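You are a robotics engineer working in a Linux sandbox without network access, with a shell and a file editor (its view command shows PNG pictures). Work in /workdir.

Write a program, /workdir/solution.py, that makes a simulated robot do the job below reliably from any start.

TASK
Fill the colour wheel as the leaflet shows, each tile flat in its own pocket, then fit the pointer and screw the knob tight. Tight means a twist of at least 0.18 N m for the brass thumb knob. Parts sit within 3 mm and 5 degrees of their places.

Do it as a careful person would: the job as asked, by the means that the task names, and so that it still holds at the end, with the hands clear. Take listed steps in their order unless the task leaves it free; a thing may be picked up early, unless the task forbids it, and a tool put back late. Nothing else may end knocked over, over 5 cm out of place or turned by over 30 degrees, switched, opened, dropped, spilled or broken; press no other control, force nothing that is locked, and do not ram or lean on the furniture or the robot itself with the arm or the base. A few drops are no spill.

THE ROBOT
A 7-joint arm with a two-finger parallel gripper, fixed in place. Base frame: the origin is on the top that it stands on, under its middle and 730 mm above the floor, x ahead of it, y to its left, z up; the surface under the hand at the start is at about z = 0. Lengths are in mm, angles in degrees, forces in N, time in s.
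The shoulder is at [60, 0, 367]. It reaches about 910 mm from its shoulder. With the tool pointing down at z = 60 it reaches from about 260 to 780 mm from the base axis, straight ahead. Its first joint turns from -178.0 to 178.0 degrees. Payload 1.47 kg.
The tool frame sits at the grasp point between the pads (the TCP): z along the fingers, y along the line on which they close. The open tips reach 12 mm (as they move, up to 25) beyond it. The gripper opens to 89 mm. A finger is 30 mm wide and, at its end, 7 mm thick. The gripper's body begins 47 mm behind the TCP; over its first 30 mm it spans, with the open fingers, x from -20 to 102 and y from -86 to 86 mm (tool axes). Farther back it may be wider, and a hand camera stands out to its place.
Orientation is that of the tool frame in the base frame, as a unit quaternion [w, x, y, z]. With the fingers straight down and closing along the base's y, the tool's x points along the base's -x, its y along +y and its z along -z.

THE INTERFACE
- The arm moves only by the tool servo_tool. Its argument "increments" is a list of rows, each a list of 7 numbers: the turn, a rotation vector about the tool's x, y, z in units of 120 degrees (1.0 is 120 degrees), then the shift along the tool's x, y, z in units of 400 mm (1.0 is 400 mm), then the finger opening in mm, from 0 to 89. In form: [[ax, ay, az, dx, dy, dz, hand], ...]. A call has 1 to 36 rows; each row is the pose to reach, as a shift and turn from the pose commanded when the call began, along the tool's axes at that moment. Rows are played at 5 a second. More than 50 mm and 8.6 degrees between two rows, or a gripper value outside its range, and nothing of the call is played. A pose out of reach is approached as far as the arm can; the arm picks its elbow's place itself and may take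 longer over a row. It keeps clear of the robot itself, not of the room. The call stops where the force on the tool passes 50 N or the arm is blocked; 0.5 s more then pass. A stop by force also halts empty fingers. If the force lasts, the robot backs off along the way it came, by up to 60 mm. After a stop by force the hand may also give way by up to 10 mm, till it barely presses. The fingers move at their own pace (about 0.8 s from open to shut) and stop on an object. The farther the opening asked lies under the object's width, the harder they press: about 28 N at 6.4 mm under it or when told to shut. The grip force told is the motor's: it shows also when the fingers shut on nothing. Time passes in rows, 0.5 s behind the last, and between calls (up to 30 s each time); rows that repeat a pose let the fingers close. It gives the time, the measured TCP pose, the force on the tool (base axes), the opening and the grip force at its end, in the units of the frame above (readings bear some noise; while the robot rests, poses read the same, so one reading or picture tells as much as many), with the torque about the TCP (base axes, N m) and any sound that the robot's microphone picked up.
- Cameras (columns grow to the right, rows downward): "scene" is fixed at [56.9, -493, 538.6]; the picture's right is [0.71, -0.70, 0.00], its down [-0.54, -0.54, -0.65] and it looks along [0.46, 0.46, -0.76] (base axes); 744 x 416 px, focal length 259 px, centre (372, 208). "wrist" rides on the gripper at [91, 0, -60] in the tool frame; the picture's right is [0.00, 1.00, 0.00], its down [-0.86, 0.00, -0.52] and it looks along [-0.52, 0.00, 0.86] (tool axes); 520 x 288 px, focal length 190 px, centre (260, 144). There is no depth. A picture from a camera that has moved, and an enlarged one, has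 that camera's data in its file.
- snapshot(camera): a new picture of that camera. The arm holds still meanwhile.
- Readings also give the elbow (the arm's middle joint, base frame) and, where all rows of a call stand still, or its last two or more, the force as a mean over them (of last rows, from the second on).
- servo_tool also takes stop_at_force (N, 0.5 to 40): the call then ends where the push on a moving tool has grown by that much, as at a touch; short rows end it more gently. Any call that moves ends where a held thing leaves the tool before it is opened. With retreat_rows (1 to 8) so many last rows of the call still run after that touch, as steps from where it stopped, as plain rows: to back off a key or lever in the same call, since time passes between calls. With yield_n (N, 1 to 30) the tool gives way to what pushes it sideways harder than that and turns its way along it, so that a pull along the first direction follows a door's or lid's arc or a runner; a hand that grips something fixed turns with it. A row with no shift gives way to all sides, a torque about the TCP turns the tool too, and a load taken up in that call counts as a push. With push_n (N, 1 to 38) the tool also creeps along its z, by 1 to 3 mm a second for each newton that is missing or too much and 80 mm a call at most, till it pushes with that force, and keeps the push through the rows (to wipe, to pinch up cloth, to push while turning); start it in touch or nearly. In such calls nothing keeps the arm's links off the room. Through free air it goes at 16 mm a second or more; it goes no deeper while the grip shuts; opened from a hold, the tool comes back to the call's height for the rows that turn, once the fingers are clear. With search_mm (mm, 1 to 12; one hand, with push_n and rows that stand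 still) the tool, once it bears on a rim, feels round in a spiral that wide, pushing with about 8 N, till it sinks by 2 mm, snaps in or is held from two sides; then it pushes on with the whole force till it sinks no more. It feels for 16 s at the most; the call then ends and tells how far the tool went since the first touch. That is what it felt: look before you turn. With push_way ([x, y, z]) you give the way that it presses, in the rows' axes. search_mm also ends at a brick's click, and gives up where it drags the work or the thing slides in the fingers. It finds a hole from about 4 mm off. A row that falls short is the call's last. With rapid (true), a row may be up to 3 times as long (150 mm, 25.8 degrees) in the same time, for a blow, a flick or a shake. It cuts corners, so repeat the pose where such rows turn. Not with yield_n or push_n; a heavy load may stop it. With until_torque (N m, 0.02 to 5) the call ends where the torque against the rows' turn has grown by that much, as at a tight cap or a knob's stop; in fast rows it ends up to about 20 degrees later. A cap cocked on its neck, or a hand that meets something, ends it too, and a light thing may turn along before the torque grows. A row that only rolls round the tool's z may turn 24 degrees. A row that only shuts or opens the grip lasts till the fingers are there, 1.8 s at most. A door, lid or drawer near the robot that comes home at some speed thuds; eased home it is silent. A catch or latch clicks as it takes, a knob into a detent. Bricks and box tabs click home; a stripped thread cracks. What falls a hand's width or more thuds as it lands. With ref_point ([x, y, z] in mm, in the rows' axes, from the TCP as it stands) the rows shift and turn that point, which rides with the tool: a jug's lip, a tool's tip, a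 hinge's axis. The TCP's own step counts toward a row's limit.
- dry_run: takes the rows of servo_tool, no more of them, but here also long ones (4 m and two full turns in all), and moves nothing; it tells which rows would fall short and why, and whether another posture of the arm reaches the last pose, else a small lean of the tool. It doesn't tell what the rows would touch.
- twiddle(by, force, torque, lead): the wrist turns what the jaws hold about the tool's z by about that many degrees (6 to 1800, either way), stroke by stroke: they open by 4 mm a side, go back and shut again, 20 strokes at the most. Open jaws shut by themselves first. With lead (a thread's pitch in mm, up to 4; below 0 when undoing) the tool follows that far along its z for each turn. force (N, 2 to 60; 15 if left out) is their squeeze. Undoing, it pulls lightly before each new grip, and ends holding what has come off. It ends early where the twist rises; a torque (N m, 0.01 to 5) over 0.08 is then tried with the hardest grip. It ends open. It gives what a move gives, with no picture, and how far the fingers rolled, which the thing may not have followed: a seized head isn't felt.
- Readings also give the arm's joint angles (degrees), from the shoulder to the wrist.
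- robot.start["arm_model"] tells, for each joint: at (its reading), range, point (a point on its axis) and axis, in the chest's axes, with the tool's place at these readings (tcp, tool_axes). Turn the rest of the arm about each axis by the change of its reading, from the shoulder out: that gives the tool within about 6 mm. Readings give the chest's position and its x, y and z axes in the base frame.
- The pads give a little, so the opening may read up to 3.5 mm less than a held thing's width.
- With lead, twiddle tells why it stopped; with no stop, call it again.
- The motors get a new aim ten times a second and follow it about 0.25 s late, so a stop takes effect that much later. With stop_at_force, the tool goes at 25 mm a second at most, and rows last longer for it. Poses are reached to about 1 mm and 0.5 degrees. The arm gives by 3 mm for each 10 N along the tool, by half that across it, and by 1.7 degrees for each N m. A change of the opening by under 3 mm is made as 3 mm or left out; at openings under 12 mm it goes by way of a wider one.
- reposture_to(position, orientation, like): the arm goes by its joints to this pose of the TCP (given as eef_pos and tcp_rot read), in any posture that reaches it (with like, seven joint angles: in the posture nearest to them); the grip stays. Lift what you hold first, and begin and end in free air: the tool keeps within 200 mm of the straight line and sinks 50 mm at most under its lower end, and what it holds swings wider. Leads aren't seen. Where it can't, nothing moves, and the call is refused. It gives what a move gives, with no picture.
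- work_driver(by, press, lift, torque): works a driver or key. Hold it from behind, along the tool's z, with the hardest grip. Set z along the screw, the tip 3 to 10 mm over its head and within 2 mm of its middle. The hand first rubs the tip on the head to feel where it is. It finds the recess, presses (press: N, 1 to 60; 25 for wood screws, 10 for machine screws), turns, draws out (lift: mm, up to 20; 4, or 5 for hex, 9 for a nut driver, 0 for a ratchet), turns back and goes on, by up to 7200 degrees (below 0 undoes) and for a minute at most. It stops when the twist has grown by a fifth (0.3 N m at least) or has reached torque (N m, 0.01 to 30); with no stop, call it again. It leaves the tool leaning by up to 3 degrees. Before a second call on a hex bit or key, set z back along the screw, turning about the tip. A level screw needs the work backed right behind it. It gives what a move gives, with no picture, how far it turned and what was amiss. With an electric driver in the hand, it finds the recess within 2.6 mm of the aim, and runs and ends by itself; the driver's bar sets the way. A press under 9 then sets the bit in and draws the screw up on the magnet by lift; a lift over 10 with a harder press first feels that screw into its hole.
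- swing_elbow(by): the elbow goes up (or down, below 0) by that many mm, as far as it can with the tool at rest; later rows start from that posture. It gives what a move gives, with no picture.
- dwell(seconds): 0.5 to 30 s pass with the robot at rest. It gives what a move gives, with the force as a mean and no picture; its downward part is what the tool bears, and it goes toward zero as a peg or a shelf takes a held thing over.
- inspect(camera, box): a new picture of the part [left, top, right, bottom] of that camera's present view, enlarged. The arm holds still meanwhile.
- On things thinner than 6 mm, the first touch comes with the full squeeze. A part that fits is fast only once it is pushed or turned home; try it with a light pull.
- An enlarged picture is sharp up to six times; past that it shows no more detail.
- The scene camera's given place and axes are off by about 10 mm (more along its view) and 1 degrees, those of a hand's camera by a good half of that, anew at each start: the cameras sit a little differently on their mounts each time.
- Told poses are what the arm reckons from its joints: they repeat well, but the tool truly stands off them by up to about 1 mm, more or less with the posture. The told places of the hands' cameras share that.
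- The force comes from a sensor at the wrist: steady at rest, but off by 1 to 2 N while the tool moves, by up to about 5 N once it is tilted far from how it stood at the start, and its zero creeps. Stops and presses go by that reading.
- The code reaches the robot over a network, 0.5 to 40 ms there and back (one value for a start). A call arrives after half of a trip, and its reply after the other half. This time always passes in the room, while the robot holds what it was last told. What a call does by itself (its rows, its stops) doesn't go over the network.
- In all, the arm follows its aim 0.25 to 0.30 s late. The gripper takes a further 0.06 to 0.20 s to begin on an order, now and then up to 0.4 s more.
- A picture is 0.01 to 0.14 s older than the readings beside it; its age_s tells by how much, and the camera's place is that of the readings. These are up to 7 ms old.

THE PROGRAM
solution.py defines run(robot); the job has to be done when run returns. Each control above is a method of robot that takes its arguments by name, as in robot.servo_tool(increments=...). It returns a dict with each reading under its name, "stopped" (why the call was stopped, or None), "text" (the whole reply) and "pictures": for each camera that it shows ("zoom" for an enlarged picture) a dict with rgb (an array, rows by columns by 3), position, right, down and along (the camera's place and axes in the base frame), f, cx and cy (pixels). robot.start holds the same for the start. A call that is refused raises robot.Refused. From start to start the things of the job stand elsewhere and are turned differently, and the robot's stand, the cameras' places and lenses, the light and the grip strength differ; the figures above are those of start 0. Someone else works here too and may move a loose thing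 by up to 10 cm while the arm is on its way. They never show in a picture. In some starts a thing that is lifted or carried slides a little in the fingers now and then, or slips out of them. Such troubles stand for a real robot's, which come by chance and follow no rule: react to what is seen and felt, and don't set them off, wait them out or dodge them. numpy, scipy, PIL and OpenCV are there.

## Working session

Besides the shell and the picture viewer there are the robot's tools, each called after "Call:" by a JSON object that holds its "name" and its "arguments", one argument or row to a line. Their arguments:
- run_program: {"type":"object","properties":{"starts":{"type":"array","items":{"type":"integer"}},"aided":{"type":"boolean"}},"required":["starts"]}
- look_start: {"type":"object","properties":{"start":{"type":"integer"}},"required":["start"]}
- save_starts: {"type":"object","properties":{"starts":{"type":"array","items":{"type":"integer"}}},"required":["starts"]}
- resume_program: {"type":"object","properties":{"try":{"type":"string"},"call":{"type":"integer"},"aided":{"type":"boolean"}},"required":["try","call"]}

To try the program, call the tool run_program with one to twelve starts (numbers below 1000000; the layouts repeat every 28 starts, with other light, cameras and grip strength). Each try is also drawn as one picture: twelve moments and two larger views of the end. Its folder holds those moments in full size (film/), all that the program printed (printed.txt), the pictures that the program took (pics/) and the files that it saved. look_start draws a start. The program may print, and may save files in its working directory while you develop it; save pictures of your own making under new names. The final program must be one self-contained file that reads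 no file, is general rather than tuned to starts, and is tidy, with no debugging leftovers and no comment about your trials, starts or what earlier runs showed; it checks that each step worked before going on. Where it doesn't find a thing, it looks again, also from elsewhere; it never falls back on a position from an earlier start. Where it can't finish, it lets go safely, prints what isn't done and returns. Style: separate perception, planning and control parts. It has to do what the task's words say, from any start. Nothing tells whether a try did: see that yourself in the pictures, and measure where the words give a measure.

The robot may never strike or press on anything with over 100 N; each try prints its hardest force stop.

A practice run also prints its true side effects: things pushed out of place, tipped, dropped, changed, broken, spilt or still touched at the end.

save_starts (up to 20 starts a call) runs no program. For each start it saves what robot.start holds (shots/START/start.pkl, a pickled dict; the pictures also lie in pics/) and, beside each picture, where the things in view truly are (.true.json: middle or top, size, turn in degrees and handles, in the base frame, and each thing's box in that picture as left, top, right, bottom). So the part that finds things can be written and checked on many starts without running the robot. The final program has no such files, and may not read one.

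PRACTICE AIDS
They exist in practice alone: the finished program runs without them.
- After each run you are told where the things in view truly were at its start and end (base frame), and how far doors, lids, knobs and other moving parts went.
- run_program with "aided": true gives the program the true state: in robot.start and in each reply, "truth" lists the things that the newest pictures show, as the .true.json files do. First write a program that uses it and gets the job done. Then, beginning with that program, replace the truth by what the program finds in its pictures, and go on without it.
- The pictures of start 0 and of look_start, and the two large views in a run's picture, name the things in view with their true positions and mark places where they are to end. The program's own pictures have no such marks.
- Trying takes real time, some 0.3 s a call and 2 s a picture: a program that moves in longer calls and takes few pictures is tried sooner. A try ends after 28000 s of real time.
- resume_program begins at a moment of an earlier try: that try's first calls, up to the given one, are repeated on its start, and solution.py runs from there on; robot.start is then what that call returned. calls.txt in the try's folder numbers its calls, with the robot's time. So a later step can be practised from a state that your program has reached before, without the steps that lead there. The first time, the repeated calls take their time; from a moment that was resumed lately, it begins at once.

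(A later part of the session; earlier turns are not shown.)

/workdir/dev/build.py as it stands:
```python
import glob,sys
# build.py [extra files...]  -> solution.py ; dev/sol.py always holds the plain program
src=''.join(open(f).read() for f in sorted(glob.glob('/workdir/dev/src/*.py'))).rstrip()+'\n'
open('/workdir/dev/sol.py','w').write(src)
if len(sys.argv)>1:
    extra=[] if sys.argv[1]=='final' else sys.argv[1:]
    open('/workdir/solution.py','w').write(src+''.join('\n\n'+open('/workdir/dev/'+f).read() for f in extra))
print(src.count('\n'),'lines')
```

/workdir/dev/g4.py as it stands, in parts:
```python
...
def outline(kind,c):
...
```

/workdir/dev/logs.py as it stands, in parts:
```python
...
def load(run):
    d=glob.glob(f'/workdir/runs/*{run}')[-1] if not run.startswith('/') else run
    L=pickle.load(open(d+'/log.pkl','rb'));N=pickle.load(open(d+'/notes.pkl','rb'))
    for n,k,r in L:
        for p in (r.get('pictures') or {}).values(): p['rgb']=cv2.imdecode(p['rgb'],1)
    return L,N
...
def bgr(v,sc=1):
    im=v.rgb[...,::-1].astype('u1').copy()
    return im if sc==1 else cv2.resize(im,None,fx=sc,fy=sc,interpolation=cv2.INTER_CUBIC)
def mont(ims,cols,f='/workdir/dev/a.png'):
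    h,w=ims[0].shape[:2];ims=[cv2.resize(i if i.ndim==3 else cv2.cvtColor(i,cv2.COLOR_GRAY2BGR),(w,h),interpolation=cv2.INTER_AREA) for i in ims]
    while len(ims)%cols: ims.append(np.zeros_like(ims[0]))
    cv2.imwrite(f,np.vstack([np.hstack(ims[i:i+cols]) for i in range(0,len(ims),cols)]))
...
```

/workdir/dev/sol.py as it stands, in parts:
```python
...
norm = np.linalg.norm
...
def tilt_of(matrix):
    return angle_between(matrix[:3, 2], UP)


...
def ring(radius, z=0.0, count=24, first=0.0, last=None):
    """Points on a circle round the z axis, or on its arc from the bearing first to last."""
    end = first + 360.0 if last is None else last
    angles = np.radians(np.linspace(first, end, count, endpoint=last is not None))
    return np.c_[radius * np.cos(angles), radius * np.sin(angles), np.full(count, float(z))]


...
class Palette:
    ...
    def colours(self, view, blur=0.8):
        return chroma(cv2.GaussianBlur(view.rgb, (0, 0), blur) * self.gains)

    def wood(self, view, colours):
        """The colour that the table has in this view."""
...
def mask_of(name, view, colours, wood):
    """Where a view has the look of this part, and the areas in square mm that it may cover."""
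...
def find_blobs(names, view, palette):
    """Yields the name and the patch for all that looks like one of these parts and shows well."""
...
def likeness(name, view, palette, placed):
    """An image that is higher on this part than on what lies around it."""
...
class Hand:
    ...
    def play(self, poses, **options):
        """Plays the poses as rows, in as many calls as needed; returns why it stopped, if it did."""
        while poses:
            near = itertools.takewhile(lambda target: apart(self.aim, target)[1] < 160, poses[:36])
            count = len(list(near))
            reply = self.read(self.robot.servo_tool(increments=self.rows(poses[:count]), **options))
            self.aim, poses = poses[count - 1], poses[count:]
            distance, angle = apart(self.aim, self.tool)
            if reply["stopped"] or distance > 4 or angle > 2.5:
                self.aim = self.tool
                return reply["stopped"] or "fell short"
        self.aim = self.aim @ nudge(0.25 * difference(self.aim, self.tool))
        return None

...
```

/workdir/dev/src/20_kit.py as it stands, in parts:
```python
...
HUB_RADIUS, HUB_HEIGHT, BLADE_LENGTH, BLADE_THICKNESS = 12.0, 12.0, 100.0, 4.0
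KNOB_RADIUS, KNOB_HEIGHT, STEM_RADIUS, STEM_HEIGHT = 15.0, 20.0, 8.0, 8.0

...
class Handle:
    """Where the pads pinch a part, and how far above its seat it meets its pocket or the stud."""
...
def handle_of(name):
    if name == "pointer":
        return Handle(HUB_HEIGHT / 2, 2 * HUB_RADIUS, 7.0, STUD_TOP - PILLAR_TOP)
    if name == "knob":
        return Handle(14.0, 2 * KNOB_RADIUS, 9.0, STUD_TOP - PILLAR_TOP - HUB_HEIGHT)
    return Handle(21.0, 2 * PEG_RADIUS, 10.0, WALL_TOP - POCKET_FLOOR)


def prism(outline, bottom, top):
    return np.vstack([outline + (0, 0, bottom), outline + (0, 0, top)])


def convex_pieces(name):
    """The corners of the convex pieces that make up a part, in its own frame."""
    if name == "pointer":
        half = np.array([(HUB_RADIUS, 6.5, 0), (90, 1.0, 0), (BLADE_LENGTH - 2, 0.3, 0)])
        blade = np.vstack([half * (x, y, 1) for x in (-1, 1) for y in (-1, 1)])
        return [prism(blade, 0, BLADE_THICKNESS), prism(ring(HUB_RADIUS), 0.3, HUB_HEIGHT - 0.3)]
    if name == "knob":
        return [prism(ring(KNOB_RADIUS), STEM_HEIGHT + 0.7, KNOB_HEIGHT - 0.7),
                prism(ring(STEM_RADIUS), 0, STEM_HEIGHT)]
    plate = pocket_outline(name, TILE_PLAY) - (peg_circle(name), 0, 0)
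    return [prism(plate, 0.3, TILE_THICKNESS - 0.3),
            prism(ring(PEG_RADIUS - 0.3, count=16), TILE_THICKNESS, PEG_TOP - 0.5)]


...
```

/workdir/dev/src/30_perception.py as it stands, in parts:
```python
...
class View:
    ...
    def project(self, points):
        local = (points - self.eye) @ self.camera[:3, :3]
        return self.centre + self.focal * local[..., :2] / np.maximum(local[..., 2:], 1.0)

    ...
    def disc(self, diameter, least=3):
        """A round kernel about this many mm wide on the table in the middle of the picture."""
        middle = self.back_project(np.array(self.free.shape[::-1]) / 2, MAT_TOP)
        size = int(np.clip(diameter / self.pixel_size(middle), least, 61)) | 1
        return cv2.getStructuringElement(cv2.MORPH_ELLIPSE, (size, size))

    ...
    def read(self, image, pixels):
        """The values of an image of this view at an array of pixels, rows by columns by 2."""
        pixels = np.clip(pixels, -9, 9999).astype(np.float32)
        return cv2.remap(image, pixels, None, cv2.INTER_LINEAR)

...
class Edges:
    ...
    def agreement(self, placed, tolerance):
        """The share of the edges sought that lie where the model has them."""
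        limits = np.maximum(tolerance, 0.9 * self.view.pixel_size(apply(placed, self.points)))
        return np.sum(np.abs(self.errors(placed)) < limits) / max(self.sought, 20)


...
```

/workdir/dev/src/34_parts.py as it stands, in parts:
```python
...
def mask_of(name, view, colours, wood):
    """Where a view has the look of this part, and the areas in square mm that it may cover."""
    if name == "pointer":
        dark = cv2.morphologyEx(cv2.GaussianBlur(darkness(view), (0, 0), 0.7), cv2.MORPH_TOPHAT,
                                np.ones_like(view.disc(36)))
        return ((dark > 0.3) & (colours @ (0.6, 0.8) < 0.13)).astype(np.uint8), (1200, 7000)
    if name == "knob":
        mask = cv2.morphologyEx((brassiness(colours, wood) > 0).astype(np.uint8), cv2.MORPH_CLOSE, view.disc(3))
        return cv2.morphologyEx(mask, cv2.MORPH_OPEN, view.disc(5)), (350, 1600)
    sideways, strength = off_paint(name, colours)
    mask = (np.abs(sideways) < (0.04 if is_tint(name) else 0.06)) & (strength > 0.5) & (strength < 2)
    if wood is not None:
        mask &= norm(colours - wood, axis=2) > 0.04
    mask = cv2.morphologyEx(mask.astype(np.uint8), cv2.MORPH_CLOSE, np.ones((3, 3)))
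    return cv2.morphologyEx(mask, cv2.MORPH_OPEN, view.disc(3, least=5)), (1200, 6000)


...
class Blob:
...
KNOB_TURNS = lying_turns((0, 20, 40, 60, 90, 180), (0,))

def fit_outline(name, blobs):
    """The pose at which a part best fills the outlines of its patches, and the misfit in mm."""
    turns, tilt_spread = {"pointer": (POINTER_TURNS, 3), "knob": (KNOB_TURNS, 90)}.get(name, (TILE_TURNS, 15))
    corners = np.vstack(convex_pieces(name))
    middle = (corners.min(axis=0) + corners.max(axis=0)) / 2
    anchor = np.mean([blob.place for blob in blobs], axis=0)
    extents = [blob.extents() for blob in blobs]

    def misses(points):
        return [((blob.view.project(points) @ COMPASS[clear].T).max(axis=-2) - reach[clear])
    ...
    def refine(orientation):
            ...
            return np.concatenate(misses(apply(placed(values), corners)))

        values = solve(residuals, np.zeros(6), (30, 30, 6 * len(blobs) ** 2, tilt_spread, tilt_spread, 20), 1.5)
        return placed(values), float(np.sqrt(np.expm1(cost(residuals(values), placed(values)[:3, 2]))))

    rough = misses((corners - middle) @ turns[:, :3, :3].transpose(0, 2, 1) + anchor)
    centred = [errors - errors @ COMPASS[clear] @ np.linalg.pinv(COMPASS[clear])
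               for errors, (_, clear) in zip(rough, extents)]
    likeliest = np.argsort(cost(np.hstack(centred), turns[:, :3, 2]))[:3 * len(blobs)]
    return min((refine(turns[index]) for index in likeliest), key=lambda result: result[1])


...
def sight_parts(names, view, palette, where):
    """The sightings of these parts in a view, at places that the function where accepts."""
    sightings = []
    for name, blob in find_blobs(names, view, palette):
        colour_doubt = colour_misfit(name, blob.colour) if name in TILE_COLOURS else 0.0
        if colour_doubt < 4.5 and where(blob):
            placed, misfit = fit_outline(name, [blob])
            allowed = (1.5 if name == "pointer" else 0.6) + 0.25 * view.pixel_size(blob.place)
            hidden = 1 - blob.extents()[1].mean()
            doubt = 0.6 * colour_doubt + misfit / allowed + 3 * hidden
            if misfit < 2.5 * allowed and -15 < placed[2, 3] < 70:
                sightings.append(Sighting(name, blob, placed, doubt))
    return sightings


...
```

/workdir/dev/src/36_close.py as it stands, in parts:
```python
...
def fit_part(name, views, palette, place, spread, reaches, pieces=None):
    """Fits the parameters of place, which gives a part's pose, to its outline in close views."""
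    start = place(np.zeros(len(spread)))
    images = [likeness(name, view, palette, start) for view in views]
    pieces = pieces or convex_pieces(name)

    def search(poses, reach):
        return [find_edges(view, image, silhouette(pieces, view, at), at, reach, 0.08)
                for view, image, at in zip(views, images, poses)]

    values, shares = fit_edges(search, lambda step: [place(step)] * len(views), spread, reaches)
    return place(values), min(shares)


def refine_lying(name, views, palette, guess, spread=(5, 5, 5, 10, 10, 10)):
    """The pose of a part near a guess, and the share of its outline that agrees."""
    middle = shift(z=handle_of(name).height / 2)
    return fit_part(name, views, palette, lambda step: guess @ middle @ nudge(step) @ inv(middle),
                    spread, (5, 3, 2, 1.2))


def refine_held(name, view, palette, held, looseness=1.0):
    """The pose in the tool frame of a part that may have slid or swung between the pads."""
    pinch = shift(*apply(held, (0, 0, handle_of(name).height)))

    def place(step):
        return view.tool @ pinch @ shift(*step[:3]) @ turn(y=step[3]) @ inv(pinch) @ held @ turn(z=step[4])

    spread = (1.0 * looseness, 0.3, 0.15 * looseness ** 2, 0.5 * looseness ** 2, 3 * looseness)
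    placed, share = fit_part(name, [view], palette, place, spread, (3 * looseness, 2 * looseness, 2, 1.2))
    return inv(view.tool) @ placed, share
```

View /workdir/dev/a.png

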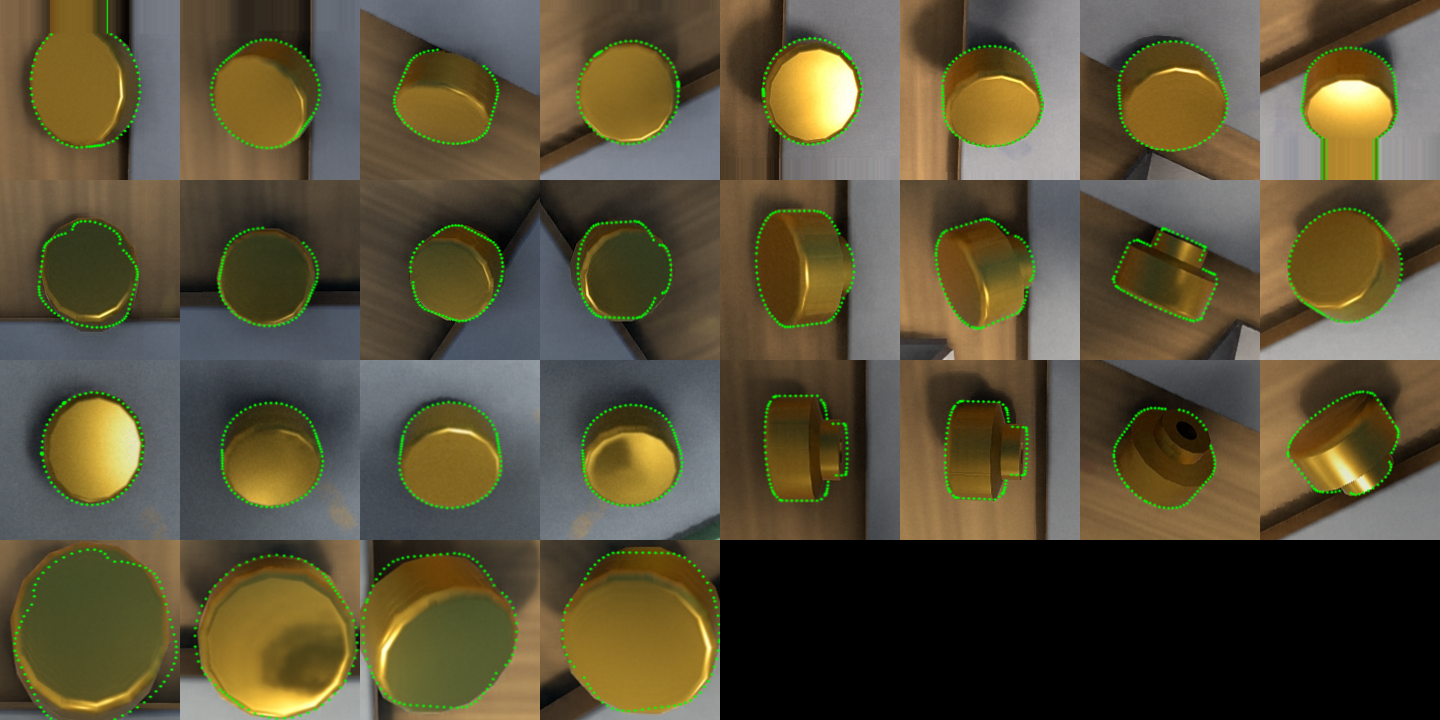

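```bash
cd /workdir && python - <<'E'
def sub(f,a,b,n=1):
    s=open(f).read(); assert s.count(a)>=1,(f,a); open(f,'w').write(s.replace(a,b,n))
sub('dev/src/20_kit.py','= 15.0, 20.0, 8.0, 8.0','= 13.8, 20.0, 7.3, 6.0')
sub('dev/src/20_kit.py','''        return [prism(ring(KNOB_RADIUS), STEM_HEIGHT + 0.7, KNOB_HEIGHT - 0.7),
                prism(ring(STEM_RADIUS), 0, STEM_HEIGHT)]''','''        head = [prism(ring(KNOB_RADIUS), STEM_HEIGHT + 1.5, KNOB_HEIGHT - 1.2),
                prism(ring(KNOB_RADIUS - 1.4), STEM_HEIGHT, KNOB_HEIGHT)]
        return [np.vstack(head), prism(ring(STEM_RADIUS), 0, STEM_HEIGHT)]''')
sub('dev/src/20_kit.py','Handle(14.0, 2 * KNOB_RADIUS, 9.0','Handle(13.0, 2 * KNOB_RADIUS, 8.0')
E
python dev/build.py; cat > dev/t10.py <<'E'
import sys,time;sys.path.insert(0,'dev')
from logs import *
D=pickle.load(open('dev/knobs.pkl','rb'));ims=[]
for s in (3,11,12,24,6):
    V,pal=D[s]
    for v in V:
        c=pal.colours(v);w=pal.wood(v,c);m,_=mask_of('knob',v,c,w);l=likeness('knob',v,pal,None)
        b=min((x[1] for x in find_blobs(['knob'],v,pal)),key=lambda b:norm(v.project(b.place)-v.centre));ce=tuple(map(float,b.outline.mean(0)));n=240 if s==3 else 170
        im=bgr(v);cv2.drawContours(im,cv2.findContours(m,0,1)[0],-1,(0,255,0))
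        ims+=[cv2.getRectSubPix(im,(n,n),ce),cv2.getRectSubPix(np.clip(l*100+128,0,255).astype('u1'),(n,n),ce)]
    print(s,w)
mont([cv2.resize(i,(190,190)) for i in ims],8)
E
python dev/t10.py
```

```text
1151 lines
3 [0.14 0.26]
11 [0.15 0.28]
12 [0.15 0.29]
24 [0.15 0.3 ]
6 [0.15 0.29]
```

View /workdir/dev/a.png

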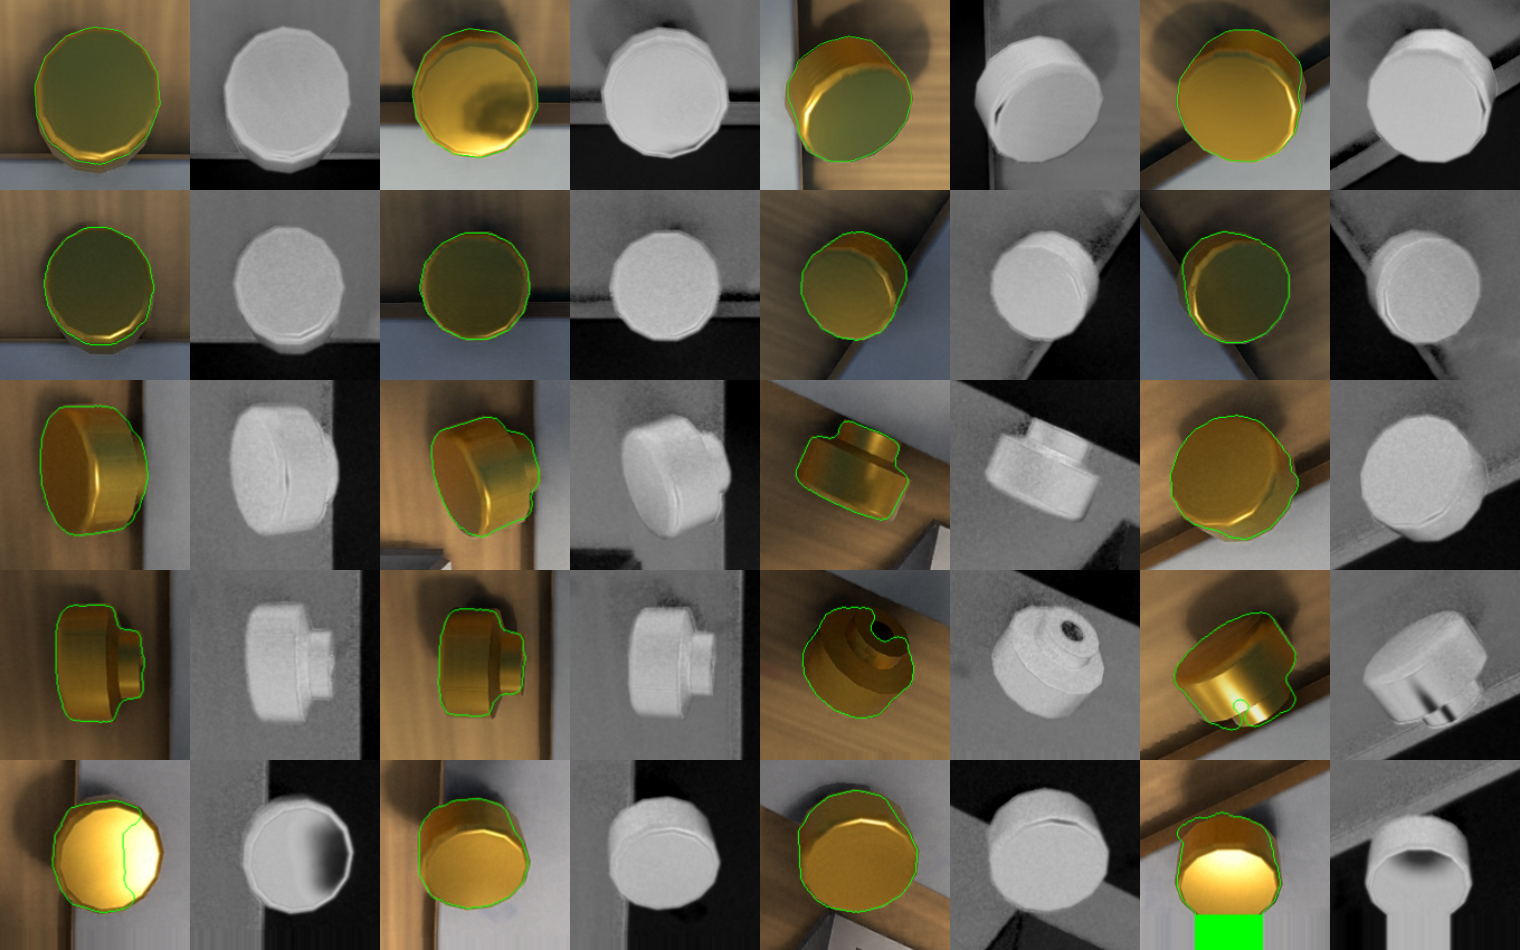

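```bash
cd /workdir && python - <<'E'
def sub(f,a,b,n=1):
    s=open(f).read(); assert s.count(a)>=1,(f,a); open(f,'w').write(s.replace(a,b,n))
f='dev/src/34_parts.py'
sub(f,'''def fit_outline(name, blobs):
    """The pose at which a part best fills the outlines of its patches, and the misfit in mm."""''','''def fit_outline(name, blobs, count):
    """Poses at which a part fills the outlines of its patches, each with its misfit in mm."""''')
sub(f,'''[:3 * len(blobs)]
    return min((refine(turns[index]) for index in likeliest), key=lambda result: result[1])''','''[:count]
    return sorted((refine(turns[index]) for index in likeliest), key=lambda result: result[1])''')
sub(f,'placed, misfit = fit_outline(name, [blob])','placed, misfit = fit_outline(name, [blob], 3)[0]')
sub(f,'''        return cv2.morphologyEx(mask, cv2.MORPH_OPEN, view.disc(5)), (350, 1600)''','''        cv2.drawContours(mask, cv2.findContours(mask, cv2.RETR_EXTERNAL, cv2.CHAIN_APPROX_NONE)[0], -1, 1, -1)
        return cv2.morphologyEx(mask, cv2.MORPH_OPEN, view.disc(5)), (350, 1600)''')
f='dev/src/36_close.py'
sub(f,'return place(values), min(shares)','return place(values), np.mean(shares)')
sub(f,'''def refine_held(''','''def measure_part(name, blobs, palette):
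    """The pose that best explains a part's patches in views from several sides, and its agreement."""
    guesses = []
    for guess, _ in fit_outline(name, blobs, len(KNOB_TURNS) if name == "knob" else 8):
        axes = slice(2 if name == "knob" else 0, 3)
        if all(np.abs(guess - other)[:3, axes].max() > 0.2 for other in guesses):
            guesses.append(guess)
    fits = [refine_lying(name, [blob.view for blob in blobs], palette, guess) for guess in guesses[:6]]
    return max(fits, key=lambda fit: fit[1] - tilt_of(fit[0]) / 1000)


def refine_held(''')
E
python dev/build.py; cat > dev/t9.py <<'E'
import sys,time;sys.path.insert(0,'dev')
from logs import *
D=pickle.load(open('dev/knobs.pkl','rb'))
for s,(V,pal) in D.items():
    b=[min((x[1] for x in find_blobs(['knob'],u,pal)),key=lambda b:norm(u.project(b.place)-u.centre),default=None) for u in V];t=time.time()
    k,sh=measure_part('knob',b,pal);print(s,k[:3,3],round(tilt_of(k),1),round(sh,2),round(time.time()-t,1))
    print('   ',[(round(tilt_of(g)),round(m,2)) for g,m in fit_outline('knob',b,50)][::4])
E
python dev/t9.py
```

```text
1163 lines
1 [ 492.5  -229.93    0.9 ] 18.5 0.95 0.9
    [(20, 0.48), (16, 0.48), (16, 0.49), (32, 0.58), (7, 0.67), (35, 0.7), (39, 0.7), (124, 0.72), (58, 0.74), (45, 0.76), (17, 0.81), (120, 0.85), (100, 0.95)]
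6 [478.57  29.56  11.68] 0.7 0.95 1.3
    [(4, 0.48), (4, 0.48), (5, 0.48), (5, 0.51), (11, 0.56), (176, 0.62), (113, 0.66), (129, 0.67), (52, 0.7), (58, 0.72), (38, 0.74), (36, 0.77), (72, 0.88)]
11 [ 325.99 -293.01    1.87] 20.3 0.78 0.8
    [(19, 0.6), (15, 0.61), (111, 0.63), (19, 0.78), (42, 0.78), (22, 0.79), (16, 0.79), (17, 0.81), (46, 0.83), (13, 0.86), (54, 0.93), (118, 0.95), (85, 1.02)]
12 [486.9   10.73   7.53] 56.4 0.92 0.8
    [(56, 0.42), (55, 0.42), (23, 0.81), (16, 0.82), (17, 0.82), (24, 0.84), (23, 0.85), (121, 0.86), (40, 0.89), (89, 0.89), (44, 0.95), (114, 0.98), (55, 1.1)]
20 [ 424.1  -547.33   10.76] 3.3 0.95 0.8
    [(7, 0.52), (8, 0.52), (6, 0.52), (2, 0.55), (55, 0.64), (50, 0.65), (14, 0.68), (40, 0.71), (38, 0.76), (113, 0.78), (43, 0.79), (38, 0.83), (45, 0.88)]
24 [492.   -94.56  14.11] 92.0 0.77 0.8
    [(94, 0.67), (93, 0.71), (8, 1.03), (38, 1.03), (32, 1.05), (20, 1.06), (22, 1.06), (27, 1.07), (24, 1.08), (113, 1.11), (68, 1.14), (46, 1.16), (73, 1.19)]
3 [ 357.1  -191.46    2.06] 19.5 0.82 0.8
    [(14, 0.59), (13, 0.59), (17, 0.6), (23, 0.68), (45, 0.73), (14, 0.74), (12, 0.78), (50, 0.81), (46, 0.84), (7, 0.85), (43, 0.89), (82, 0.94), (99, 1.04)]
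```

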